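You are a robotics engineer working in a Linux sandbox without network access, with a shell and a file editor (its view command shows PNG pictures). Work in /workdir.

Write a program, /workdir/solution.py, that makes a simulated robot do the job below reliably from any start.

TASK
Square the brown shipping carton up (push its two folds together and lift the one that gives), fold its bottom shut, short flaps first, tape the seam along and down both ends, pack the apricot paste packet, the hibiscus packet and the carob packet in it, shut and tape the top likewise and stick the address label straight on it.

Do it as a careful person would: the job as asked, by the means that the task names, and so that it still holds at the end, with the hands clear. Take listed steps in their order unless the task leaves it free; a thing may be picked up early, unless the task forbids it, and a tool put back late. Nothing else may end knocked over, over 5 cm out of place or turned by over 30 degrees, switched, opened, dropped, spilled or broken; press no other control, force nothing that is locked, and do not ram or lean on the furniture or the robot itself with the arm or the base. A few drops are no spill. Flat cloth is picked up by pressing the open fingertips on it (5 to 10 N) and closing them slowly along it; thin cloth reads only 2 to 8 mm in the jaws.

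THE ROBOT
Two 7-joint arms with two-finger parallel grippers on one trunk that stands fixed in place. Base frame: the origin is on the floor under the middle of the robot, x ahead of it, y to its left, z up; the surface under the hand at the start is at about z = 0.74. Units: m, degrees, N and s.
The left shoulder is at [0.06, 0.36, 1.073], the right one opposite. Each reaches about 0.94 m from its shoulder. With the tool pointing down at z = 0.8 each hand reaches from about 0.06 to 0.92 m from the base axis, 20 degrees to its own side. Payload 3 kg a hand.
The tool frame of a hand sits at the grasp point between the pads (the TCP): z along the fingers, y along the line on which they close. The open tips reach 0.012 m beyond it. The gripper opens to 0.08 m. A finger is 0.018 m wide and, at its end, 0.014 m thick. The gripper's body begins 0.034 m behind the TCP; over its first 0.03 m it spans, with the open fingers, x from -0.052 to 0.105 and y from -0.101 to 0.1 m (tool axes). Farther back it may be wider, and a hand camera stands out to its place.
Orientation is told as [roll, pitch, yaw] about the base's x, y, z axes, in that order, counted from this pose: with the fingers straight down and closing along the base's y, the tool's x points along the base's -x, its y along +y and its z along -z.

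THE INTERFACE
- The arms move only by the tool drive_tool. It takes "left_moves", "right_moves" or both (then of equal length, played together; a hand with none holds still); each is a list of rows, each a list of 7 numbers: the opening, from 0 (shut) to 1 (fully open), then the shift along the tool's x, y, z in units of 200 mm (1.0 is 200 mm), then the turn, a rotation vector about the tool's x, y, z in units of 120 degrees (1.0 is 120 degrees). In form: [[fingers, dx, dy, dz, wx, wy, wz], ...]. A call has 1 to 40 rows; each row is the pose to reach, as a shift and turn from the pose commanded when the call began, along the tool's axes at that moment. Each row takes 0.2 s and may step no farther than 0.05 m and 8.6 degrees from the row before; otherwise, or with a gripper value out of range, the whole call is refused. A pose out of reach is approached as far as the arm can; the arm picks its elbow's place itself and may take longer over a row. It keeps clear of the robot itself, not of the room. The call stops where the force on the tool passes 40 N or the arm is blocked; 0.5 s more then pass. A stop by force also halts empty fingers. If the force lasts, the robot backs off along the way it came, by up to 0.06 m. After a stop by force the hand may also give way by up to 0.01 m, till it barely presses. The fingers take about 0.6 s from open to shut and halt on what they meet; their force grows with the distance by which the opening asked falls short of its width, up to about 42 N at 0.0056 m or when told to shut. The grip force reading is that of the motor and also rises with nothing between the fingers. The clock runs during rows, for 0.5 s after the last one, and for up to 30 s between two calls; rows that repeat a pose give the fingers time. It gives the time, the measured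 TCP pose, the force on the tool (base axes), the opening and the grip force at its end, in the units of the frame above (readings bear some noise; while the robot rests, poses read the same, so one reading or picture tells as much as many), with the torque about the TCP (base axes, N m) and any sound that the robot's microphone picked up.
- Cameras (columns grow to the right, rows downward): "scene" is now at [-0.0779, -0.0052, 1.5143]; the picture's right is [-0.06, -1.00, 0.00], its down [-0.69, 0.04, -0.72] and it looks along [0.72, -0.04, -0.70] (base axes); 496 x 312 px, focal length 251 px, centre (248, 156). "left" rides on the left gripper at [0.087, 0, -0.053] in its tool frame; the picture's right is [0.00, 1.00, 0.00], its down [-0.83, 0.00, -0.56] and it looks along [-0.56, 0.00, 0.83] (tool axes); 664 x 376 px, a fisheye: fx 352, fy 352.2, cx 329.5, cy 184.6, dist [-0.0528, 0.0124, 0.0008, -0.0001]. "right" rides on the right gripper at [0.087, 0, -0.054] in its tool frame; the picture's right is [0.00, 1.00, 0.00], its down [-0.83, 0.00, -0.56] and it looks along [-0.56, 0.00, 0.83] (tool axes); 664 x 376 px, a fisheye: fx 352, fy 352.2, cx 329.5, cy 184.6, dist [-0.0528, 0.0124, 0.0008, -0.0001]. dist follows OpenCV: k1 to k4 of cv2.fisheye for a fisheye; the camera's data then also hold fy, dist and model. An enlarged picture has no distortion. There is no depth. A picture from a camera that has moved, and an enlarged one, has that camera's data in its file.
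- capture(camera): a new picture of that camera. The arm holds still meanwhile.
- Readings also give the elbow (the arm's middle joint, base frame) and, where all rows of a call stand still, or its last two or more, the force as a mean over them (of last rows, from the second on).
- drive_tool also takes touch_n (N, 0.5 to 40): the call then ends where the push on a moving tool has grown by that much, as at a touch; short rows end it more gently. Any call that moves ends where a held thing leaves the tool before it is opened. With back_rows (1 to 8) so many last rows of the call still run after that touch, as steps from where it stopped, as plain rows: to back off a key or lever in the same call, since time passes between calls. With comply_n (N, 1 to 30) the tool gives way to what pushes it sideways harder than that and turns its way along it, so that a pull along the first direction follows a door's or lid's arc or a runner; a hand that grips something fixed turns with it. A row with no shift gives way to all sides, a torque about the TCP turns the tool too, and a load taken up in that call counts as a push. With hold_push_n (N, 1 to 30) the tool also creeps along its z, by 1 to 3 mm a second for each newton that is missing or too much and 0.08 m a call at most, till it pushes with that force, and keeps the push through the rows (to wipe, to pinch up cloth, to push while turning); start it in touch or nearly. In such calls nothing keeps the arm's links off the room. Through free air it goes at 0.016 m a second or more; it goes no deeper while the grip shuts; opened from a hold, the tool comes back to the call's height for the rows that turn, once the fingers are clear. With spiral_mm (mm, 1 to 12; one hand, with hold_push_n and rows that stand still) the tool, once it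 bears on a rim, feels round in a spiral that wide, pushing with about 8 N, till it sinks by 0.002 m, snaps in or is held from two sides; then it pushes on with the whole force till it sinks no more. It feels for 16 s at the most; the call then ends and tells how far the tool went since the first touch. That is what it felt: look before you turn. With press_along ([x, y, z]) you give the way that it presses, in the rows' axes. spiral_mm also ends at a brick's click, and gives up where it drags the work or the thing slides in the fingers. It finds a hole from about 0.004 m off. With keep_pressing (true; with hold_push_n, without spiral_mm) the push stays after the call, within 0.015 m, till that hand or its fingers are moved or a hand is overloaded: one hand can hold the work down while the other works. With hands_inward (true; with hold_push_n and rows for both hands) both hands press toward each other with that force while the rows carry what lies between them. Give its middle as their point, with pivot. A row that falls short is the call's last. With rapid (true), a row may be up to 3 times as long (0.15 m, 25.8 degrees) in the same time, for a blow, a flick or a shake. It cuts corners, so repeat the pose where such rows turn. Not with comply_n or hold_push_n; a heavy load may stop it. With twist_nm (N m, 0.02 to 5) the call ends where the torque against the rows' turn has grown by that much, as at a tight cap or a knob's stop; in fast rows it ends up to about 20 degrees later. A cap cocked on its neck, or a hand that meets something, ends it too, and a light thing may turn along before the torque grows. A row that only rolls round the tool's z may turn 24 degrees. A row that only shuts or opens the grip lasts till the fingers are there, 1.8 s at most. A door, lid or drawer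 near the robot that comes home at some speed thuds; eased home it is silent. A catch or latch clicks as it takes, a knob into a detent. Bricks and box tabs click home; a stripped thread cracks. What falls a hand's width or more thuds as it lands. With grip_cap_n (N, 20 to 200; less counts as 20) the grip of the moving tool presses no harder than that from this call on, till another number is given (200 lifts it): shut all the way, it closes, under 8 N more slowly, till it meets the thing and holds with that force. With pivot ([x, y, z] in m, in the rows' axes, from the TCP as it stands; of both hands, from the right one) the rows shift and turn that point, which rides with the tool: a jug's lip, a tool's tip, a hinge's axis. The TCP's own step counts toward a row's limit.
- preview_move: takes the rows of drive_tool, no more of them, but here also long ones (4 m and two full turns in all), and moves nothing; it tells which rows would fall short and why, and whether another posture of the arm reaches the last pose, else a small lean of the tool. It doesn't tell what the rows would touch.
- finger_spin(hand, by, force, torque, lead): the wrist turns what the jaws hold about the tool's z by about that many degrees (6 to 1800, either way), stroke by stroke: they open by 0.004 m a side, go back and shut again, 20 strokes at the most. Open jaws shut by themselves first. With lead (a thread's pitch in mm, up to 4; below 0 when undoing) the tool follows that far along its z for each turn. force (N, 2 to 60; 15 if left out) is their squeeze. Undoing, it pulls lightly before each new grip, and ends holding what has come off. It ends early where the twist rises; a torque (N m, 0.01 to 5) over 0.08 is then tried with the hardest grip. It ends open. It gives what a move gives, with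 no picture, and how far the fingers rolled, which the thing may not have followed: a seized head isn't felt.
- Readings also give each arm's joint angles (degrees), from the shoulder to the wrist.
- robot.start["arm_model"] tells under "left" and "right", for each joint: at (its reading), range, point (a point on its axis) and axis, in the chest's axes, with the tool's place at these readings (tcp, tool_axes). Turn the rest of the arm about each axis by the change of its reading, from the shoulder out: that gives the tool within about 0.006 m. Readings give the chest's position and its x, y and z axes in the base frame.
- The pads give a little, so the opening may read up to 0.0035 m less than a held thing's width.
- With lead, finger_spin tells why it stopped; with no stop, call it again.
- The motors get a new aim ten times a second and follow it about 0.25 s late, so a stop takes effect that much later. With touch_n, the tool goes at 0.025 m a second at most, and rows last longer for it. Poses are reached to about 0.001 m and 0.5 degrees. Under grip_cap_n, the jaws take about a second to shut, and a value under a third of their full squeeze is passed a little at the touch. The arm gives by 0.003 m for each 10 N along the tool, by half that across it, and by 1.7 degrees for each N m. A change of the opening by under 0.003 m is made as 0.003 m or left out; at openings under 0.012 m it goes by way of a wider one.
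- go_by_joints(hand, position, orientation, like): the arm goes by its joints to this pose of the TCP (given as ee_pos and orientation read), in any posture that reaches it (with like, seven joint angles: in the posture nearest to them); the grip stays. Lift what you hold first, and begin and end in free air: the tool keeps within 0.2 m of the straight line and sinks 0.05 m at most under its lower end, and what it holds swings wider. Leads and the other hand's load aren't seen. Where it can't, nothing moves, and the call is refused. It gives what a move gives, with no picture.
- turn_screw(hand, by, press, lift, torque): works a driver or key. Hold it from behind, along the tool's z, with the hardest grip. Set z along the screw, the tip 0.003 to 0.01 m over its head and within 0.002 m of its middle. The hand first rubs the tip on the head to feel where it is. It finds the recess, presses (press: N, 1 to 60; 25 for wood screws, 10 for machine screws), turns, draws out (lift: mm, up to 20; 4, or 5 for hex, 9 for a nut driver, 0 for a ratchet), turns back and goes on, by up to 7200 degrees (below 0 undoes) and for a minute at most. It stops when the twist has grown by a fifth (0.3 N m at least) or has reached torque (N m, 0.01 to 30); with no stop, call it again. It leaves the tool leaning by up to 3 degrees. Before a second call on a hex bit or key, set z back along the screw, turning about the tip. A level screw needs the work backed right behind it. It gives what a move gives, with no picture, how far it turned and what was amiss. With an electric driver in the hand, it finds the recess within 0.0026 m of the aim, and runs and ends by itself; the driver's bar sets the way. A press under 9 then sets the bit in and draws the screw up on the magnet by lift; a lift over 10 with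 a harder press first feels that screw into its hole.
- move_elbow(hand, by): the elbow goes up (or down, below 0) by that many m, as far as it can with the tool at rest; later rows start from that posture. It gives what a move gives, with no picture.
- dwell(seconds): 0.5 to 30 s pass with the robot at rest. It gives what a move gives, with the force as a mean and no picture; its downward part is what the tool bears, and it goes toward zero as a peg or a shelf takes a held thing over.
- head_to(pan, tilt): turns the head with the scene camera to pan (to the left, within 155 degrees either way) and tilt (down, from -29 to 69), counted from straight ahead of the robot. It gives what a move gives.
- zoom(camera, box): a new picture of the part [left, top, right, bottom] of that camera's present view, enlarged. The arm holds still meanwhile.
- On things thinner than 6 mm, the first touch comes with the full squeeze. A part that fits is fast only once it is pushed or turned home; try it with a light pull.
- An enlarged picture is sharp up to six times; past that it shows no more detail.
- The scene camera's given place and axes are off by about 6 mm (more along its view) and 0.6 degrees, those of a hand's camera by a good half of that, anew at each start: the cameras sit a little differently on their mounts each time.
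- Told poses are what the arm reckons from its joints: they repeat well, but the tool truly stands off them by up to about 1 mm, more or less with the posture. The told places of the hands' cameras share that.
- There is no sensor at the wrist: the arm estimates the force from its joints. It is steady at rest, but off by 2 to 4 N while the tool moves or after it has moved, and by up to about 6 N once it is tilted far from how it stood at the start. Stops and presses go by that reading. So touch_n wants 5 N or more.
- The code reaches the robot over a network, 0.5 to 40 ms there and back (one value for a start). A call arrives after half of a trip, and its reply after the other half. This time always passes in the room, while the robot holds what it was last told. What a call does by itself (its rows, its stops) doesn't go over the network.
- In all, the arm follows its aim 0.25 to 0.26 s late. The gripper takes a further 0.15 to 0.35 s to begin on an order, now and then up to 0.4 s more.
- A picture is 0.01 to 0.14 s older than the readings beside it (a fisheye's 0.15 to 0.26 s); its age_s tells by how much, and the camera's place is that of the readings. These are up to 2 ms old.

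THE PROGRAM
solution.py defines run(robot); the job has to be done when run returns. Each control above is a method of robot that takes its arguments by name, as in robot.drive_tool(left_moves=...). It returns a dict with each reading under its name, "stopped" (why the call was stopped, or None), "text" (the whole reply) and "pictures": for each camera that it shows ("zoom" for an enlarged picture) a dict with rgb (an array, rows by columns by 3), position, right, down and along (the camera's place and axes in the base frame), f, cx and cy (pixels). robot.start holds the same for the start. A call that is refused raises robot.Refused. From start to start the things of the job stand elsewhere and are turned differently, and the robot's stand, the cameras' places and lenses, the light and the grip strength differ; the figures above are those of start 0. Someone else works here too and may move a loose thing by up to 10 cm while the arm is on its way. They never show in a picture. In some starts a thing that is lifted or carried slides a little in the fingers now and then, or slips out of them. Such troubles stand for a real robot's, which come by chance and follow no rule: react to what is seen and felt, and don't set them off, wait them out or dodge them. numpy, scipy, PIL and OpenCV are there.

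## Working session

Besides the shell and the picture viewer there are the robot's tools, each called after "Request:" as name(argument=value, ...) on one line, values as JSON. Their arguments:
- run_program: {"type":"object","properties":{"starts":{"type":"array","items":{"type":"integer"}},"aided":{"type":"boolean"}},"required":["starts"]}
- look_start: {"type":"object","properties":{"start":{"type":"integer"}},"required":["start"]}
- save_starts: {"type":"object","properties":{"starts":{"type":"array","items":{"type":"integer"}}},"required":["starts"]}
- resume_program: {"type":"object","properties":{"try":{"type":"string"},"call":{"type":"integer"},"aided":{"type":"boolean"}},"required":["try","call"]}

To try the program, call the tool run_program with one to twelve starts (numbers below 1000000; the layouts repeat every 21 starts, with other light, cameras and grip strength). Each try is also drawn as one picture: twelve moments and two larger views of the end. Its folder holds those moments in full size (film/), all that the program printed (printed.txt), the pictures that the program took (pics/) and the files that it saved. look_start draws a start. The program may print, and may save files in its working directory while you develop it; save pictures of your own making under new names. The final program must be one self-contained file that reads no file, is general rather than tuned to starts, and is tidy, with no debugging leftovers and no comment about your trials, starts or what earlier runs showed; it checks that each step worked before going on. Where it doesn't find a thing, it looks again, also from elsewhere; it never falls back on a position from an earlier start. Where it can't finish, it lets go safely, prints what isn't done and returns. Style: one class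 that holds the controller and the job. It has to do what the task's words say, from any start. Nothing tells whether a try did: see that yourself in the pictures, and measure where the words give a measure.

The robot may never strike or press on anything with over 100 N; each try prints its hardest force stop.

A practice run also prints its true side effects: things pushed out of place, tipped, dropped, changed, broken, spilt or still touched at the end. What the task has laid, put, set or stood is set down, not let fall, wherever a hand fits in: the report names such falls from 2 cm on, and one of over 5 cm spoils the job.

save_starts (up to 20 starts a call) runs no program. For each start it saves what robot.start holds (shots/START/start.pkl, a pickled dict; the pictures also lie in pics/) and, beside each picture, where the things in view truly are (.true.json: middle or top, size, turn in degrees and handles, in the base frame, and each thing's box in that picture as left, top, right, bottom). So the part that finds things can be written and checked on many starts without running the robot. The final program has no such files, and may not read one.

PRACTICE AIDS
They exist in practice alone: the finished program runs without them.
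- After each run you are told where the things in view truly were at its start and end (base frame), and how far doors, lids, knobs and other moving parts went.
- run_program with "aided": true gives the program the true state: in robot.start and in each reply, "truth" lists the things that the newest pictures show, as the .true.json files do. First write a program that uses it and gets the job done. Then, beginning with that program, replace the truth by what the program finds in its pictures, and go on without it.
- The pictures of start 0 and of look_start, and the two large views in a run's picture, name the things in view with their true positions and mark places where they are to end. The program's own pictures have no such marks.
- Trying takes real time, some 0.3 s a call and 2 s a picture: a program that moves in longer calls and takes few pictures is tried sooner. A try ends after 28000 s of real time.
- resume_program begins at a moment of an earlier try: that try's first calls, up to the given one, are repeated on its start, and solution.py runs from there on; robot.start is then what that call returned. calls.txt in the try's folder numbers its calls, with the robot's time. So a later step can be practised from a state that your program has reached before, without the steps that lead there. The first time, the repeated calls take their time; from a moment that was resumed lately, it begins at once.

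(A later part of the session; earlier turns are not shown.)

Request:
run_program(starts=[12,15,1,16,8,24,27,32,34,38,40,46], aided=true)

```text
start 12: the program ran to its end; ended at 1064 s after 528 calls; force stops 0; side effects: none; picture: runs/096_start12/film.png
truly, at the start (base frame, m): brown shipping carton middle [0.715, -0.007, 0.742], turned -110.0 degrees; apricot paste packet middle [0.677, 0.433, 0.759], turned 6.0 degrees; brown shipping carton inside top [0.673, 0.008, 0.813], turned -110.0 degrees; hibiscus packet middle [0.686, 0.349, 0.764], turned 6.0 degrees; carob packet middle [0.695, 0.264, 0.762], turned 6.0 degrees; address label middle [0.648, -0.343, 0.815], turned -91.0 degrees; brown shipping carton back wall middle [0.667, -0.139, 0.751], turned to 178.0 degrees (shut 90.0, open 0.0); brown shipping carton back bottom flap middle [0.586, -0.109, 0.751], turned to 0.0 degrees (shut 90.0, open 0.0); brown shipping carton right bottom flap middle [0.578, -0.143, 0.744], turned to -0.0 degrees (shut 90.0, open 0.0); brown shipping carton back top flap middle [0.748, -0.168, 0.751], turned to 0.0 degrees (shut 90.0, open 0.0); packet tray middle [0.686, 0.349, 0.746], turned -84.0 degrees; label feeder middle [0.674, -0.344, 0.777], turned -91.0 degrees; brown shipping carton front bottom flap middle [0.634, 0.022, 0.742], turned to 0.0 degrees (shut 90.0, open 0.0); brown shipping carton left wall middle [0.727, 0.026, 0.748], turned to 2.0 degrees (shut 90.0, open 0.0); brown shipping carton front top flap middle [0.796, -0.037, 0.742], turned to 0.0 degrees (shut 90.0, open 0.0); brown shipping carton left bottom flap middle [0.65, 0.054, 0.748], turned to 0.0 degrees (shut 90.0, open 0.0)
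truly, at the end (base frame, m): brown shipping carton middle [0.719, -0.074, 0.792], turned -154.0 degrees; address label middle [0.69, -0.029, 0.845], turned -65.0 degrees; label feeder middle [0.674, -0.344, 0.777], turned -91.0 degrees
truly, parts that move: brown shipping carton back wall turns from 90 (shut) to 0 (open) degrees: 178 at the start, 45 to 178 on the way, 91 at the end; brown shipping carton back bottom flap turns from 90 (shut) to 0 (open) degrees: 0 at the start, 0 to 90.3 on the way, 90 at the end; brown shipping carton right bottom flap turns from 90 (shut) to 0 (open) degrees: -0 at the start, -0 to 145.4 on the way, 89.7 at the end; brown shipping carton back top flap turns from 90 (shut) to 0 (open) degrees: 0 at the start, -86.6 to 90.3 on the way, 90.3 at the end; brown shipping carton front bottom flap turns from 90 (shut) to 0 (open) degrees: 0 at the start, -0.1 to 90.3 on the way, 90 at the end; brown shipping carton left wall turns from 90 (shut) to 0 (open) degrees: 2 at the start, 2 to 135 on the way, 89 at the end; brown shipping carton front top flap turns from 90 (shut) to 0 (open) degrees: 0 at the start, -86.6 to 90.3 on the way, 90.3 at the end; brown shipping carton left bottom flap turns from 90 (shut) to 0 (open) degrees: 0 at the start, 0 to 144.8 on the way, 89.7 at the end
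The carton is packed, taped and labelled.

start 15: the program ran to its end; ended at 1254 s after 620 calls; force stops 0; side effects: none; picture: runs/096_start15/film.png
truly, at the start (base frame, m): brown shipping carton middle [0.7, 0.03, 0.742], turned -87.0 degrees; apricot paste packet middle [0.661, 0.418, 0.759], turned 16.0 degrees; brown shipping carton inside top [0.656, 0.027, 0.813], turned -87.0 degrees; hibiscus packet middle [0.685, 0.337, 0.764], turned 16.0 degrees; carob packet middle [0.709, 0.255, 0.762], turned 16.0 degrees; address label middle [0.645, -0.434, 0.815], turned -66.0 degrees; brown shipping carton back bottom flap middle [0.622, -0.115, 0.751], turned to 0.0 degrees (shut 90.0, open 0.0); packet tray middle [0.685, 0.337, 0.746], turned -74.0 degrees; brown shipping carton back wall middle [0.709, -0.11, 0.751], turned to 178.0 degrees (shut 90.0, open 0.0); brown shipping carton left bottom flap middle [0.616, 0.06, 0.748], turned to 0.0 degrees (shut 90.0, open 0.0); brown shipping carton front bottom flap middle [0.614, 0.025, 0.742], turned to 0.0 degrees (shut 90.0, open 0.0); brown shipping carton left wall middle [0.698, 0.065, 0.748], turned to 2.0 degrees (shut 90.0, open 0.0); label feeder middle [0.668, -0.424, 0.777], turned -66.0 degrees; brown shipping carton back top flap middle [0.795, -0.105, 0.751], turned to 0.0 degrees (shut 90.0, open 0.0); brown shipping carton left top flap middle [0.78, 0.07, 0.748], turned to 0.0 degrees (shut 90.0, open 0.0); red tape gun middle [0.89, 0.296, 0.769], turned -96.0 degrees
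truly, at the end (base frame, m): brown shipping carton middle [0.72, -0.065, 0.792], turned -154.0 degrees; address label middle [0.689, -0.025, 0.846], turned -65.0 degrees; label feeder middle [0.668, -0.424, 0.777], turned -66.0 degrees; packet tray middle [0.685, 0.337, 0.746], turned -74.0 degrees
truly, parts that move: brown shipping carton back bottom flap turns from 90 (shut) to 0 (open) degrees: 0 at the start, -1.5 to 90.3 on the way, 90 at the end; brown shipping carton back wall turns from 90 (shut) to 0 (open) degrees: 178 at the start, 45 to 178 on the way, 91.1 at the end; brown shipping carton left bottom flap turns from 90 (shut) to 0 (open) degrees: 0 at the start, 0 to 142.4 on the way, 89.7 at the end; brown shipping carton front bottom flap turns from 90 (shut) to 0 (open) degrees: 0 at the start, -1.5 to 90.4 on the way, 90 at the end; brown shipping carton left wall turns from 90 (shut) to 0 (open) degrees: 2 at the start, 2 to 135 on the way, 88.9 at the end; brown shipping carton back top flap turns from 90 (shut) to 0 (open) degrees: 0 at the start, -86.5 to 90.4 on the way, 90.2 at the end; brown shipping carton left top flap turns from 90 (shut) to 0 (open) degrees: 0 at the start, -87.8 to 139.1 on the way, 90 at the end; brown shipping carton right wall turns from 90 (shut) to 0 (open) degrees: 2 at the start, 2 to 135 on the way, 88.9 at the end
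Could not tape the bottom: the tape did not stick to the far end
The carton is packed, taped and labelled.

start 1: the program ran to its end; ended at 1262 s after 595 calls; force stops 1, the hardest at 40 N; side effects: none; picture: runs/096_start1/film.png
truly, at the start (base frame, m): brown shipping carton middle [0.64, 0.334, 0.742], turned 55.0 degrees; apricot paste packet middle [0.452, 0.559, 0.759], turned -117.0 degrees; brown shipping carton inside top [0.677, 0.308, 0.813], turned 55.0 degrees; hibiscus packet middle [0.376, 0.597, 0.764], turned -117.0 degrees; carob packet middle [0.3, 0.635, 0.762], turned -117.0 degrees; address label middle [0.802, 0.165, 0.815], turned -59.0 degrees; packet tray middle [0.376, 0.597, 0.746], turned 153.0 degrees; brown shipping carton left top flap middle [0.553, 0.352, 0.748], turned to 0.0 degrees (shut 90.0, open 0.0); brown shipping carton front top flap middle [0.57, 0.383, 0.742], turned to 0.0 degrees (shut 90.0, open 0.0); brown shipping carton back top flap middle [0.649, 0.498, 0.751], turned to 0.0 degrees (shut 90.0, open 0.0); brown shipping carton left wall middle [0.62, 0.305, 0.748], turned to 2.0 degrees (shut 90.0, open 0.0); brown shipping carton left bottom flap middle [0.688, 0.258, 0.748], turned to 0.0 degrees (shut 90.0, open 0.0); red tape gun middle [0.501, 0.777, 0.769], turned -51.0 degrees; label feeder middle [0.825, 0.178, 0.777], turned -59.0 degrees; brown shipping carton back wall middle [0.72, 0.449, 0.751], turned to 178.0 degrees (shut 90.0, open 0.0)
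truly, at the end (base frame, m): brown shipping carton middle [0.626, 0.24, 0.792], turned -170.0 degrees; address label middle [0.61, 0.288, 0.846], turned -79.0 degrees; packet tray middle [0.36, 0.597, 0.746], turned 149.0 degrees; red tape gun middle [0.513, 0.767, 0.769], turned -49.0 degrees
truly, parts that move: brown shipping carton left top flap turns from 90 (shut) to 0 (open) degrees: 0 at the start, -87.6 to 140.8 on the way, 90 at the end; brown shipping carton front top flap turns from 90 (shut) to 0 (open) degrees: 0 at the start, -88.3 to 90.3 on the way, 90.3 at the end; brown shipping carton back top flap turns from 90 (shut) to 0 (open) degrees: 0 at the start, -85.9 to 90.3 on the way, 90.3 at the end; brown shipping carton left wall turns from 90 (shut) to 0 (open) degrees: 2 at the start, 2 to 135 on the way, 88.7 at the end; brown shipping carton left bottom flap turns from 90 (shut) to 0 (open) degrees: 0 at the start, -0.1 to 149.1 on the way, 89.7 at the end; brown shipping carton back wall turns from 90 (shut) to 0 (open) degrees: 178 at the start, 45 to 178 on the way, 91.3 at the end; brown shipping carton front bottom flap turns from 90 (shut) to 0 (open) degrees: 0 at the start, 0 to 90.3 on the way, 90 at the end; brown shipping carton back bottom flap turns from 90 (shut) to 0 (open) degrees: 0 at the start, -0.1 to 90.3 on the way, 90 at the end
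Could not square the carton up: stopped in row 5 (left hand): the force on the tool passed its limit at 40 N (the readings are from after the stop); the commanded pose is now the measured one
The carton is packed, taped and labelled.

start 16: the program ran to its end; ended at 1145 s after 560 calls; force stops 0; side effects: none; picture: runs/096_start16/film.png
truly, at the start (base frame, m): brown shipping carton middle [0.587, 0.387, 0.742], turned -44.0 degrees; apricot paste packet middle [0.299, 0.68, 0.759], turned 39.0 degrees; brown shipping carton inside top [0.555, 0.355, 0.813], turned -44.0 degrees; hibiscus packet middle [0.353, 0.614, 0.764], turned 39.0 degrees; carob packet middle [0.407, 0.548, 0.762], turned 39.0 degrees; address label middle [0.802, 0.111, 0.815], turned -32.0 degrees; brown shipping carton left bottom flap middle [0.504, 0.353, 0.748], turned to 0.0 degrees (shut 90.0, open 0.0); brown shipping carton front bottom flap middle [0.526, 0.325, 0.742], turned to 0.0 degrees (shut 90.0, open 0.0); brown shipping carton left wall middle [0.561, 0.412, 0.748], turned to 2.0 degrees (shut 90.0, open 0.0); packet tray middle [0.353, 0.614, 0.746], turned -51.0 degrees; brown shipping carton left top flap middle [0.619, 0.471, 0.748], turned to 0.0 degrees (shut 90.0, open 0.0); brown shipping carton front top flap middle [0.647, 0.449, 0.742], turned to 0.0 degrees (shut 90.0, open 0.0); brown shipping carton back bottom flap middle [0.626, 0.228, 0.751], turned to 0.0 degrees (shut 90.0, open 0.0); brown shipping carton right bottom flap middle [0.654, 0.206, 0.744], turned to -0.0 degrees (shut 90.0, open 0.0); brown shipping carton back wall middle [0.687, 0.289, 0.751], turned to 178.0 degrees (shut 90.0, open 0.0); red tape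 gun middle [0.484, 0.776, 0.769], turned -45.0 degrees
truly, at the end (base frame, m): brown shipping carton middle [0.596, 0.398, 0.792], turned 6.0 degrees; address label middle [0.598, 0.304, 0.845], turned -85.0 degrees; packet tray middle [0.353, 0.614, 0.746], turned -51.0 degrees; red tape gun middle [0.494, 0.773, 0.769], turned -43.0 degrees
truly, parts that move: brown shipping carton left bottom flap turns from 90 (shut) to 0 (open) degrees: 0 at the start, 0 to 156.8 on the way, 89.7 at the end; brown shipping carton front bottom flap turns from 90 (shut) to 0 (open) degrees: 0 at the start, -1.5 to 90.5 on the way, 90 at the end; brown shipping carton left wall turns from 90 (shut) to 0 (open) degrees: 2 at the start, 2 to 135 on the way, 89 at the end; brown shipping carton left top flap turns from 90 (shut) to 0 (open) degrees: 0 at the start, -89.1 to 135.5 on the way, 90 at the end; brown shipping carton front top flap turns from 90 (shut) to 0 (open) degrees: 0 at the start, -88.7 to 90.4 on the way, 90.3 at the end; brown shipping carton back bottom flap turns from 90 (shut) to 0 (open) degrees: 0 at the start, -1.5 to 90.3 on the way, 90 at the end; brown shipping carton right bottom flap turns from 90 (shut) to 0 (open) degrees: -0 at the start, -0 to 140.7 on the way, 89.7 at the end; brown shipping carton back wall turns from 90 (shut) to 0 (open) degrees: 178 at the start, 45 to 178 on the way, 91 at the end
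Could not stand it on its top: stopped in row 6 (left hand): the arm was blocked; the commanded pose is now the measured one
The carton is packed, taped and labelled.

start 8: the program ran to its end; ended at 1060 s after 521 calls; force stops 0; side effects: none; picture: runs/096_start8/film.png
truly, at the start (base frame, m): brown shipping carton middle [0.694, -0.052, 0.742], turned -64.0 degrees; apricot paste packet middle [0.717, 0.362, 0.759], turned -24.0 degrees; brown shipping carton inside top [0.654, -0.071, 0.813], turned -64.0 degrees; hibiscus packet middle [0.683, 0.284, 0.764], turned -24.0 degrees; carob packet middle [0.648, 0.206, 0.762], turned -24.0 degrees; address label middle [0.674, -0.449, 0.815], turned -74.0 degrees; packet tray middle [0.683, 0.284, 0.746], turned -114.0 degrees; brown shipping carton back bottom flap middle [0.678, -0.215, 0.751], turned to 0.0 degrees (shut 90.0, open 0.0); brown shipping carton front bottom flap middle [0.617, -0.089, 0.742], turned to 0.0 degrees (shut 90.0, open 0.0); brown shipping carton left bottom flap middle [0.605, -0.056, 0.748], turned to 0.0 degrees (shut 90.0, open 0.0); brown shipping carton back wall middle [0.755, -0.178, 0.751], turned to 178.0 degrees (shut 90.0, open 0.0); brown shipping carton left wall middle [0.679, -0.02, 0.748], turned to 2.0 degrees (shut 90.0, open 0.0); label feeder middle [0.699, -0.442, 0.777], turned -74.0 degrees; brown shipping carton back top flap middle [0.833, -0.14, 0.751], turned to 0.0 degrees (shut 90.0, open 0.0); brown shipping carton front top flap middle [0.772, -0.014, 0.742], turned to 0.0 degrees (shut 90.0, open 0.0); brown shipping carton left top flap middle [0.753, 0.016, 0.748], turned to 0.0 degrees (shut 90.0, open 0.0)
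truly, at the end (base frame, m): brown shipping carton middle [0.651, 0.045, 0.792], turned 26.0 degrees; address label middle [0.696, -0.044, 0.845], turned -65.0 degrees; label feeder middle [0.699, -0.442, 0.777], turned -74.0 degrees; packet tray middle [0.683, 0.284, 0.746], turned -114.0 degrees
truly, parts that move: brown shipping carton back bottom flap turns from 90 (shut) to 0 (open) degrees: 0 at the start, -0.1 to 90.3 on the way, 90 at the end; brown shipping carton front bottom flap turns from 90 (shut) to 0 (open) degrees: 0 at the start, 0 to 90.3 on the way, 90 at the end; brown shipping carton left bottom flap turns from 90 (shut) to 0 (open) degrees: 0 at the start, 0 to 142.3 on the way, 89.7 at the end; brown shipping carton back wall turns from 90 (shut) to 0 (open) degrees: 178 at the start, 45 to 178 on the way, 90.7 at the end; brown shipping carton left wall turns from 90 (shut) to 0 (open) degrees: 2 at the start, 2 to 135 on the way, 89.3 at the end; brown shipping carton back top flap turns from 90 (shut) to 0 (open) degrees: 0 at the start, -86.4 to 90.3 on the way, 90.3 at the end; brown shipping carton front top flap turns from 90 (shut) to 0 (open) degrees: 0 at the start, -86.8 to 90.3 on the way, 90.3 at the end; brown shipping carton left top flap turns from 90 (shut) to 0 (open) degrees: 0 at the start, -89.2 to 140.4 on the way, 90 at the end
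The carton is packed, taped and labelled.

start 24: the program ran to its end; ended at 1032 s after 523 calls; force stops 0; side effects: none; picture: runs/096_start24/film.png
truly, at the start (base frame, m): brown shipping carton middle [0.747, -0.038, 0.742], turned -97.0 degrees; apricot paste packet middle [0.717, 0.369, 0.759], turned -6.0 degrees; brown shipping carton inside top [0.702, -0.032, 0.813], turned -97.0 degrees; hibiscus packet middle [0.708, 0.285, 0.764], turned -6.0 degrees; carob packet middle [0.698, 0.2, 0.762], turned -6.0 degrees; address label middle [0.69, -0.425, 0.815], turned -66.0 degrees; packet tray middle [0.708, 0.285, 0.746], turned -96.0 degrees; brown shipping carton back bottom flap middle [0.643, -0.166, 0.751], turned to 0.0 degrees (shut 90.0, open 0.0); label feeder middle [0.714, -0.415, 0.777], turned -66.0 degrees; brown shipping carton back wall middle [0.729, -0.177, 0.751], turned to 178.0 degrees (shut 90.0, open 0.0); red tape gun middle [0.882, 0.293, 0.769], turned -90.0 degrees; brown shipping carton left bottom flap middle [0.669, 0.007, 0.748], turned to 0.0 degrees (shut 90.0, open 0.0); brown shipping carton back top flap middle [0.815, -0.187, 0.751], turned to 0.0 degrees (shut 90.0, open 0.0); brown shipping carton front bottom flap middle [0.661, -0.027, 0.742], turned to 0.0 degrees (shut 90.0, open 0.0); brown shipping carton left wall middle [0.751, -0.003, 0.748], turned to 2.0 degrees (shut 90.0, open 0.0)
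truly, at the end (base frame, m): brown shipping carton middle [0.659, 0.072, 0.792], turned 26.0 degrees; address label middle [0.699, -0.011, 0.845], turned -66.0 degrees; brown shipping carton front top flap middle [0.675, 0.04, 0.843], turned to 90.3 degrees (shut 90.0, open 0.0); brown shipping carton left top flap middle [0.628, -0.022, 0.839], turned to 90.0 degrees (shut 90.0, open 0.0); label feeder middle [0.714, -0.415, 0.777], turned -66.0 degrees
truly, parts that move: brown shipping carton back bottom flap turns from 90 (shut) to 0 (open) degrees: 0 at the start, 0 to 90.3 on the way, 90 at the end; brown shipping carton back wall turns from 90 (shut) to 0 (open) degrees: 178 at the start, 45 to 178 on the way, 91.5 at the end; brown shipping carton left bottom flap turns from 90 (shut) to 0 (open) degrees: 0 at the start, 0 to 144.3 on the way, 89.7 at the end; brown shipping carton back top flap turns from 90 (shut) to 0 (open) degrees: 0 at the start, -87.6 to 90.3 on the way, 90.3 at the end; brown shipping carton front bottom flap turns from 90 (shut) to 0 (open) degrees: 0 at the start, 0 to 90.4 on the way, 90 at the end; brown shipping carton left wall turns from 90 (shut) to 0 (open) degrees: 2 at the start, 2 to 135 on the way, 88.5 at the end; brown shipping carton right wall turns from 90 (shut) to 0 (open) degrees: 2 at the start, 2 to 135 on the way, 88.5 at the end; brown shipping carton right bottom flap turns from 90 (shut) to 0 (open) degrees: -0 at the start, -0 to 147.9 on the way, 89.7 at the end
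The carton is packed, taped and labelled.

start 27: the program ran to its end; ended at 1065 s after 534 calls; force stops 0; side effects: none; picture: runs/096_start27/film.png
truly, at the start (base frame, m): brown shipping carton middle [0.686, -0.011, 0.742], turned -95.0 degrees; apricot paste packet middle [0.668, 0.342, 0.759], turned 5.0 degrees; brown shipping carton inside top [0.642, -0.007, 0.813], turned -95.0 degrees; hibiscus packet middle [0.675, 0.257, 0.764], turned 5.0 degrees; carob packet middle [0.682, 0.173, 0.762], turned 5.0 degrees; address label middle [0.622, -0.379, 0.815], turned -99.0 degrees; brown shipping carton back bottom flap middle [0.587, -0.142, 0.751], turned to 0.0 degrees (shut 90.0, open 0.0); packet tray middle [0.675, 0.257, 0.746], turned -85.0 degrees; brown shipping carton back wall middle [0.673, -0.15, 0.751], turned to 178.0 degrees (shut 90.0, open 0.0); brown shipping carton front bottom flap middle [0.6, -0.003, 0.742], turned to 0.0 degrees (shut 90.0, open 0.0); brown shipping carton left bottom flap middle [0.608, 0.032, 0.748], turned to 0.0 degrees (shut 90.0, open 0.0); brown shipping carton back top flap middle [0.759, -0.158, 0.751], turned to 0.0 degrees (shut 90.0, open 0.0); brown shipping carton left wall middle [0.69, 0.024, 0.748], turned to 2.0 degrees (shut 90.0, open 0.0); label feeder middle [0.648, -0.383, 0.777], turned -99.0 degrees; brown shipping carton front top flap middle [0.772, -0.019, 0.742], turned to 0.0 degrees (shut 90.0, open 0.0); red tape gun middle [0.884, 0.241, 0.769], turned -71.0 degrees
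truly, at the end (base frame, m): brown shipping carton middle [0.725, -0.073, 0.792], turned -154.0 degrees; address label middle [0.701, -0.028, 0.845], turned -65.0 degrees; label feeder middle [0.648, -0.383, 0.777], turned -99.0 degrees; brown shipping carton back top flap middle [0.675, 0.022, 0.843], turned to 90.2 degrees (shut 90.0, open 0.0); brown shipping carton back wall middle [0.659, 0.054, 0.792], turned to 90.9 degrees (shut 90.0, open 0.0); packet tray middle [0.675, 0.257, 0.746], turned -85.0 degrees; brown shipping carton right top flap middle [0.628, -0.041, 0.839], turned to 90.0 degrees (shut 90.0, open 0.0)
truly, parts that move: brown shipping carton back bottom flap turns from 90 (shut) to 0 (open) degrees: 0 at the start, 0 to 90.3 on the way, 90 at the end; brown shipping carton back wall turns from 90 (shut) to 0 (open) degrees: 178 at the start, 45 to 178 on the way, 90.9 at the end; brown shipping carton front bottom flap turns from 90 (shut) to 0 (open) degrees: 0 at the start, -0.4 to 90.4 on the way, 90 at the end; brown shipping carton left bottom flap turns from 90 (shut) to 0 (open) degrees: 0 at the start, 0 to 146.8 on the way, 89.7 at the end; brown shipping carton back top flap turns from 90 (shut) to 0 (open) degrees: 0 at the start, -86.9 to 90.3 on the way, 90.2 at the end; brown shipping carton left wall turns from 90 (shut) to 0 (open) degrees: 2 at the start, 2 to 135 on the way, 89.1 at the end; brown shipping carton front top flap turns from 90 (shut) to 0 (open) degrees: 0 at the start, -86.7 to 90.4 on the way, 90.3 at the end; brown shipping carton left top flap turns from 90 (shut) to 0 (open) degrees: 0 at the start, -88.4 to 137.4 on the way, 90 at the end
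The carton is packed, taped and labelled.

start 32: the program ran to its end; ended at 1084 s after 550 calls; force stops 0; side effects: none; picture: runs/096_start32/film.png
truly, at the start (base frame, m): brown shipping carton middle [0.745, -0.065, 0.742], turned -90.0 degrees; apricot paste packet middle [0.705, 0.166, 0.759], turned 173.0 degrees; brown shipping carton inside top [0.7, -0.065, 0.813], turned -90.0 degrees; hibiscus packet middle [0.716, 0.25, 0.764], turned 173.0 degrees; carob packet middle [0.727, 0.334, 0.762], turned 173.0 degrees; address label middle [0.689, -0.41, 0.815], turned -90.0 degrees; packet tray middle [0.716, 0.25, 0.746], turned 83.0 degrees; brown shipping carton back bottom flap middle [0.659, -0.205, 0.751], turned to 0.0 degrees (shut 90.0, open 0.0); brown shipping carton left bottom flap middle [0.663, -0.03, 0.748], turned to 0.0 degrees (shut 90.0, open 0.0); brown shipping carton front bottom flap middle [0.659, -0.065, 0.742], turned to 0.0 degrees (shut 90.0, open 0.0); label feeder middle [0.715, -0.41, 0.777], turned -90.0 degrees; brown shipping carton back wall middle [0.745, -0.205, 0.751], turned to 178.0 degrees (shut 90.0, open 0.0); brown shipping carton left wall middle [0.745, -0.03, 0.748], turned to 2.0 degrees (shut 90.0, open 0.0); red tape gun middle [0.895, 0.29, 0.769], turned -90.0 degrees
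truly, at the end (base frame, m): brown shipping carton middle [0.716, -0.088, 0.792], turned -155.0 degrees; address label middle [0.696, -0.04, 0.845], turned -68.0 degrees; label feeder middle [0.715, -0.41, 0.777], turned -90.0 degrees
truly, parts that move: brown shipping carton back bottom flap turns from 90 (shut) to 0 (open) degrees: 0 at the start, 0 to 90.3 on the way, 90 at the end; brown shipping carton left bottom flap turns from 90 (shut) to 0 (open) degrees: 0 at the start, 0 to 148.4 on the way, 89.7 at the end; brown shipping carton front bottom flap turns from 90 (shut) to 0 (open) degrees: 0 at the start, 0 to 90.3 on the way, 90 at the end; brown shipping carton back wall turns from 90 (shut) to 0 (open) degrees: 178 at the start, 45 to 178 on the way, 91.5 at the end; brown shipping carton left wall turns from 90 (shut) to 0 (open) degrees: 2 at the start, 2 to 135 on the way, 88.5 at the end; brown shipping carton right bottom flap turns from 90 (shut) to 0 (open) degrees: -0 at the start, -0 to 144.2 on the way, 89.7 at the end; brown shipping carton back top flap turns from 90 (shut) to 0 (open) degrees: 0 at the start, -87.6 to 90.3 on the way, 90.3 at the end; brown shipping carton front top flap turns from 90 (shut) to 0 (open) degrees: 0 at the start, -88 to 90.3 on the way, 90.3 at the end
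The carton is packed, taped and labelled.

start 34: the program ran to its end; ended at 1037 s after 523 calls; force stops 0; side effects: none; picture: runs/096_start34/film.png
truly, at the start (base frame, m): brown shipping carton middle [0.745, -0.015, 0.742], turned -90.0 degrees; apricot paste packet middle [0.729, 0.381, 0.759], turned -22.0 degrees; brown shipping carton inside top [0.7, -0.015, 0.813], turned -90.0 degrees; hibiscus packet middle [0.697, 0.302, 0.764], turned -22.0 degrees; carob packet middle [0.665, 0.223, 0.762], turned -22.0 degrees; address label middle [0.689, -0.36, 0.815], turned -90.0 degrees; brown shipping carton back bottom flap middle [0.659, -0.155, 0.751], turned to 0.0 degrees (shut 90.0, open 0.0); brown shipping carton right bottom flap middle [0.663, -0.19, 0.744], turned to -0.0 degrees (shut 90.0, open 0.0); brown shipping carton back wall middle [0.745, -0.155, 0.751], turned to 178.0 degrees (shut 90.0, open 0.0); label feeder middle [0.715, -0.36, 0.777], turned -90.0 degrees; brown shipping carton front bottom flap middle [0.659, -0.015, 0.742], turned to 0.0 degrees (shut 90.0, open 0.0); packet tray middle [0.697, 0.302, 0.746], turned -112.0 degrees; brown shipping carton left bottom flap middle [0.663, 0.02, 0.748], turned to 0.0 degrees (shut 90.0, open 0.0); brown shipping carton back top flap middle [0.831, -0.155, 0.751], turned to 0.0 degrees (shut 90.0, open 0.0); brown shipping carton left wall middle [0.745, 0.02, 0.748], turned to 2.0 degrees (shut 90.0, open 0.0); brown shipping carton front top flap middle [0.831, -0.015, 0.742], turned to 0.0 degrees (shut 90.0, open 0.0)
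truly, at the end (base frame, m): brown shipping carton middle [0.715, -0.095, 0.792], turned -155.0 degrees; address label middle [0.691, -0.058, 0.845], turned -66.0 degrees; label feeder middle [0.715, -0.36, 0.777], turned -90.0 degrees
truly, parts that move: brown shipping carton back bottom flap turns from 90 (shut) to 0 (open) degrees: 0 at the start, -1.5 to 90.3 on the way, 90 at the end; brown shipping carton right bottom flap turns from 90 (shut) to 0 (open) degrees: -0 at the start, -0 to 148.3 on the way, 89.7 at the end; brown shipping carton back wall turns from 90 (shut) to 0 (open) degrees: 178 at the start, 45 to 178 on the way, 91 at the end; brown shipping carton front bottom flap turns from 90 (shut) to 0 (open) degrees: 0 at the start, -1.5 to 90.3 on the way, 90 at the end; brown shipping carton left bottom flap turns from 90 (shut) to 0 (open) degrees: 0 at the start, 0 to 145.3 on the way, 89.7 at the end; brown shipping carton back top flap turns from 90 (shut) to 0 (open) degrees: 0 at the start, -87.5 to 90.3 on the way, 90.2 at the end; brown shipping carton left wall turns from 90 (shut) to 0 (open) degrees: 2 at the start, 2 to 135 on the way, 89 at the end; brown shipping carton front top flap turns from 90 (shut) to 0 (open) degrees: 0 at the start, -87.4 to 90.3 on the way, 90.3 at the end
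The carton is packed, taped and labelled.

start 38: the program ran to its end; ended at 1078 s after 538 calls; force stops 0; side effects: none; picture: runs/096_start38/film.png
truly, at the start (base frame, m): apricot paste packet middle [0.646, 0.443, 0.759], turned 23.0 degrees; brown shipping carton inside top [0.712, 0.022, 0.813], turned -107.0 degrees; hibiscus packet middle [0.679, 0.365, 0.764], turned 23.0 degrees; carob packet middle [0.712, 0.286, 0.762], turned 23.0 degrees; address label middle [0.689, -0.36, 0.815], turned -90.0 degrees; label feeder middle [0.715, -0.36, 0.777], turned -90.0 degrees; brown shipping carton right bottom flap middle [0.626, -0.135, 0.744], turned to -0.0 degrees (shut 90.0, open 0.0); brown shipping carton back wall middle [0.715, -0.125, 0.751], turned to 178.0 degrees (shut 90.0, open 0.0); brown shipping carton back bottom flap middle [0.632, -0.1, 0.751], turned to 0.0 degrees (shut 90.0, open 0.0); brown shipping carton back top flap middle [0.798, -0.149, 0.751], turned to 0.0 degrees (shut 90.0, open 0.0); brown shipping carton front bottom flap middle [0.672, 0.034, 0.742], turned to 0.0 degrees (shut 90.0, open 0.0); packet tray middle [0.679, 0.365, 0.746], turned -67.0 degrees; brown shipping carton front top flap middle [0.838, -0.015, 0.742], turned to 0.0 degrees (shut 90.0, open 0.0); brown shipping carton left wall middle [0.765, 0.043, 0.748], turned to 2.0 degrees (shut 90.0, open 0.0); brown shipping carton left bottom flap middle [0.686, 0.067, 0.748], turned to 0.0 degrees (shut 90.0, open 0.0); brown shipping carton left top flap middle [0.844, 0.019, 0.748], turned to 0.0 degrees (shut 90.0, open 0.0)
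truly, at the end (base frame, m): brown shipping carton middle [0.705, -0.085, 0.792], turned -155.0 degrees; address label middle [0.689, -0.36, 0.815], turned -90.0 degrees; packet tray middle [0.679, 0.365, 0.746], turned -67.0 degrees; label feeder middle [0.715, -0.36, 0.777], turned -90.0 degrees
truly, parts that move: brown shipping carton right bottom flap turns from 90 (shut) to 0 (open) degrees: -0 at the start, -0 to 148.1 on the way, 89.7 at the end; brown shipping carton back wall turns from 90 (shut) to 0 (open) degrees: 178 at the start, 45 to 178 on the way, 91.6 at the end; brown shipping carton back bottom flap turns from 90 (shut) to 0 (open) degrees: 0 at the start, -1.5 to 90.3 on the way, 90 at the end; brown shipping carton back top flap turns from 90 (shut) to 0 (open) degrees: 0 at the start, -88.3 to 90.3 on the way, 90.3 at the end; brown shipping carton front bottom flap turns from 90 (shut) to 0 (open) degrees: 0 at the start, -1.5 to 90.4 on the way, 90 at the end; brown shipping carton front top flap turns from 90 (shut) to 0 (open) degrees: 0 at the start, -88.2 to 90.3 on the way, 90.3 at the end; brown shipping carton left wall turns from 90 (shut) to 0 (open) degrees: 2 at the start, 2 to 135 on the way, 88.4 at the end; brown shipping carton left bottom flap turns from 90 (shut) to 0 (open) degrees: 0 at the start, 0 to 143.3 on the way, 89.7 at the end
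Could not peel the label off: the label stayed on the feeder
Could not peel the label off: the label stayed on the feeder
GAVE UP 17 peel the label off the label stayed on the feeder

start 40: the program ran to its end; ended at 1058 s after 525 calls; force stops 0; side effects: none; picture: runs/096_start40/film.png
truly, at the start (base frame, m): brown shipping carton middle [0.745, -0.065, 0.742], turned -90.0 degrees; apricot paste packet middle [0.705, 0.365, 0.759], turned 0.0 degrees; brown shipping carton inside top [0.7, -0.065, 0.813], turned -90.0 degrees; hibiscus packet middle [0.705, 0.28, 0.764], turned 0.0 degrees; carob packet middle [0.705, 0.195, 0.762], turned 0.0 degrees; address label middle [0.689, -0.41, 0.815], turned -90.0 degrees; brown shipping carton back bottom flap middle [0.659, -0.205, 0.751], turned to 0.0 degrees (shut 90.0, open 0.0); label feeder middle [0.715, -0.41, 0.777], turned -90.0 degrees; brown shipping carton back wall middle [0.745, -0.205, 0.751], turned to 178.0 degrees (shut 90.0, open 0.0); brown shipping carton front bottom flap middle [0.659, -0.065, 0.742], turned to 0.0 degrees (shut 90.0, open 0.0); packet tray middle [0.705, 0.28, 0.746], turned -90.0 degrees; brown shipping carton back top flap middle [0.831, -0.205, 0.751], turned to 0.0 degrees (shut 90.0, open 0.0); brown shipping carton left bottom flap middle [0.663, -0.03, 0.748], turned to 0.0 degrees (shut 90.0, open 0.0); brown shipping carton left wall middle [0.745, -0.03, 0.748], turned to 2.0 degrees (shut 90.0, open 0.0); brown shipping carton front top flap middle [0.831, -0.065, 0.742], turned to 0.0 degrees (shut 90.0, open 0.0)
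truly, at the end (base frame, m): brown shipping carton middle [0.727, -0.065, 0.792], turned -154.0 degrees; address label middle [0.707, -0.025, 0.845], turned -64.0 degrees; brown shipping carton back top flap middle [0.677, 0.031, 0.843], turned to 90.3 degrees (shut 90.0, open 0.0); brown shipping carton back wall middle [0.661, 0.063, 0.792], turned to 91.0 degrees (shut 90.0, open 0.0); brown shipping carton right top flap middle [0.63, -0.032, 0.839], turned to 89.9 degrees (shut 90.0, open 0.0); label feeder middle [0.716, -0.41, 0.777], turned -90.0 degrees
truly, parts that move: brown shipping carton back bottom flap turns from 90 (shut) to 0 (open) degrees: 0 at the start, 0 to 90.3 on the way, 90 at the end; brown shipping carton back wall turns from 90 (shut) to 0 (open) degrees: 178 at the start, 45 to 178 on the way, 91 at the end; brown shipping carton front bottom flap turns from 90 (shut) to 0 (open) degrees: 0 at the start, 0 to 90.4 on the way, 90 at the end; brown shipping carton back top flap turns from 90 (shut) to 0 (open) degrees: 0 at the start, -87.7 to 90.4 on the way, 90.3 at the end; brown shipping carton left bottom flap turns from 90 (shut) to 0 (open) degrees: 0 at the start, 0 to 144.3 on the way, 89.7 at the end; brown shipping carton left wall turns from 90 (shut) to 0 (open) degrees: 2 at the start, 2 to 135 on the way, 89 at the end; brown shipping carton front top flap turns from 90 (shut) to 0 (open) degrees: 0 at the start, -87.7 to 90.3 on the way, 90.3 at the end; brown shipping carton right bottom flap turns from 90 (shut) to 0 (open) degrees: -0 at the start, -0 to 149.3 on the way, 89.7 at the end
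The carton is packed, taped and labelled.

start 46: the program ran to its end; ended at 1116 s after 548 calls; force stops 0; side effects: none; picture: runs/096_start46/film.png
truly, at the start (base frame, m): brown shipping carton middle [0.562, 0.435, 0.742], turned -45.0 degrees; apricot paste packet middle [0.277, 0.714, 0.759], turned 42.0 degrees; brown shipping carton inside top [0.53, 0.404, 0.813], turned -45.0 degrees; hibiscus packet middle [0.334, 0.651, 0.764], turned 42.0 degrees; carob packet middle [0.391, 0.588, 0.762], turned 42.0 degrees; address label middle [0.824, 0.167, 0.815], turned -58.0 degrees; brown shipping carton left wall middle [0.537, 0.46, 0.748], turned to 2.0 degrees (shut 90.0, open 0.0); brown shipping carton left bottom flap middle [0.479, 0.402, 0.748], turned to 0.0 degrees (shut 90.0, open 0.0); packet tray middle [0.334, 0.651, 0.746], turned -48.0 degrees; brown shipping carton left top flap middle [0.595, 0.519, 0.748], turned to 0.0 degrees (shut 90.0, open 0.0); brown shipping carton front bottom flap middle [0.501, 0.374, 0.742], turned to 0.0 degrees (shut 90.0, open 0.0); brown shipping carton front top flap middle [0.623, 0.497, 0.742], turned to 0.0 degrees (shut 90.0, open 0.0); red tape gun middle [0.459, 0.831, 0.769], turned -59.0 degrees; brown shipping carton back wall middle [0.661, 0.337, 0.751], turned to 178.0 degrees (shut 90.0, open 0.0); brown shipping carton back bottom flap middle [0.6, 0.275, 0.751], turned to 0.0 degrees (shut 90.0, open 0.0); brown shipping carton back top flap middle [0.722, 0.398, 0.751], turned to 0.0 degrees (shut 90.0, open 0.0)
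truly, at the end (base frame, m): brown shipping carton middle [0.624, 0.239, 0.792], turned -173.0 degrees; address label middle [0.612, 0.283, 0.845], turned -83.0 degrees; packet tray middle [0.334, 0.651, 0.746], turned -48.0 degrees; red tape gun middle [0.47, 0.821, 0.769], turned -57.0 degrees
truly, parts that move: brown shipping carton left wall turns from 90 (shut) to 0 (open) degrees: 2 at the start, 2 to 135 on the way, 88.5 at the end; brown shipping carton left bottom flap turns from 90 (shut) to 0 (open) degrees: 0 at the start, 0 to 146.7 on the way, 89.7 at the end; brown shipping carton left top flap turns from 90 (shut) to 0 (open) degrees: 0 at the start, -86.9 to 143 on the way, 90 at the end; brown shipping carton front bottom flap turns from 90 (shut) to 0 (open) degrees: 0 at the start, 0 to 90.3 on the way, 90 at the end; brown shipping carton front top flap turns from 90 (shut) to 0 (open) degrees: 0 at the start, -88 to 90.3 on the way, 90.3 at the end; brown shipping carton back wall turns from 90 (shut) to 0 (open) degrees: 178 at the start, 45 to 178 on the way, 91.5 at the end; brown shipping carton back bottom flap turns from 90 (shut) to 0 (open) degrees: 0 at the start, -0.2 to 90.4 on the way, 90 at the end; brown shipping carton back top flap turns from 90 (shut) to 0 (open) degrees: 0 at the start, -87 to 90.3 on the way, 90.3 at the end
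The carton is packed, taped and labelled.
```

```bash
cd /workdir && cp -r src old/src_096 && wc -l src/*.py && ls runs | tail -15 && grep -n "STEP" runs/096_start38/log.txt | tail -8
```

```text
  185 src/a_geo.py
  233 src/a_see.py
  225 src/b_poses.py
  292 src/c_arms.py
  164 src/d_look.py
  489 src/e_steps.py
    5 src/head.py
 1593 total
093_start12
094_start12
095_start12
096_start1
096_start12
096_start15
096_start16
096_start24
096_start27
096_start32
096_start34
096_start38
096_start40
096_start46
096_start8
376:STEP 12 pack the hibiscus packet at call 299 t=622
401:STEP 13 pack the carob packet at call 321 t=654
424:STEP 14 fold the top's short flaps at call 341 t=681
455:STEP 15 fold the top's long flaps at call 368 t=739
489:STEP 16 tape the top at call 398 t=811
601:STEP 17 peel the label off at call 488 t=991
622:STEP 17 peel the label off at call 505 t=1020
643:STEP 17 peel the label off at call 522 t=1050
```

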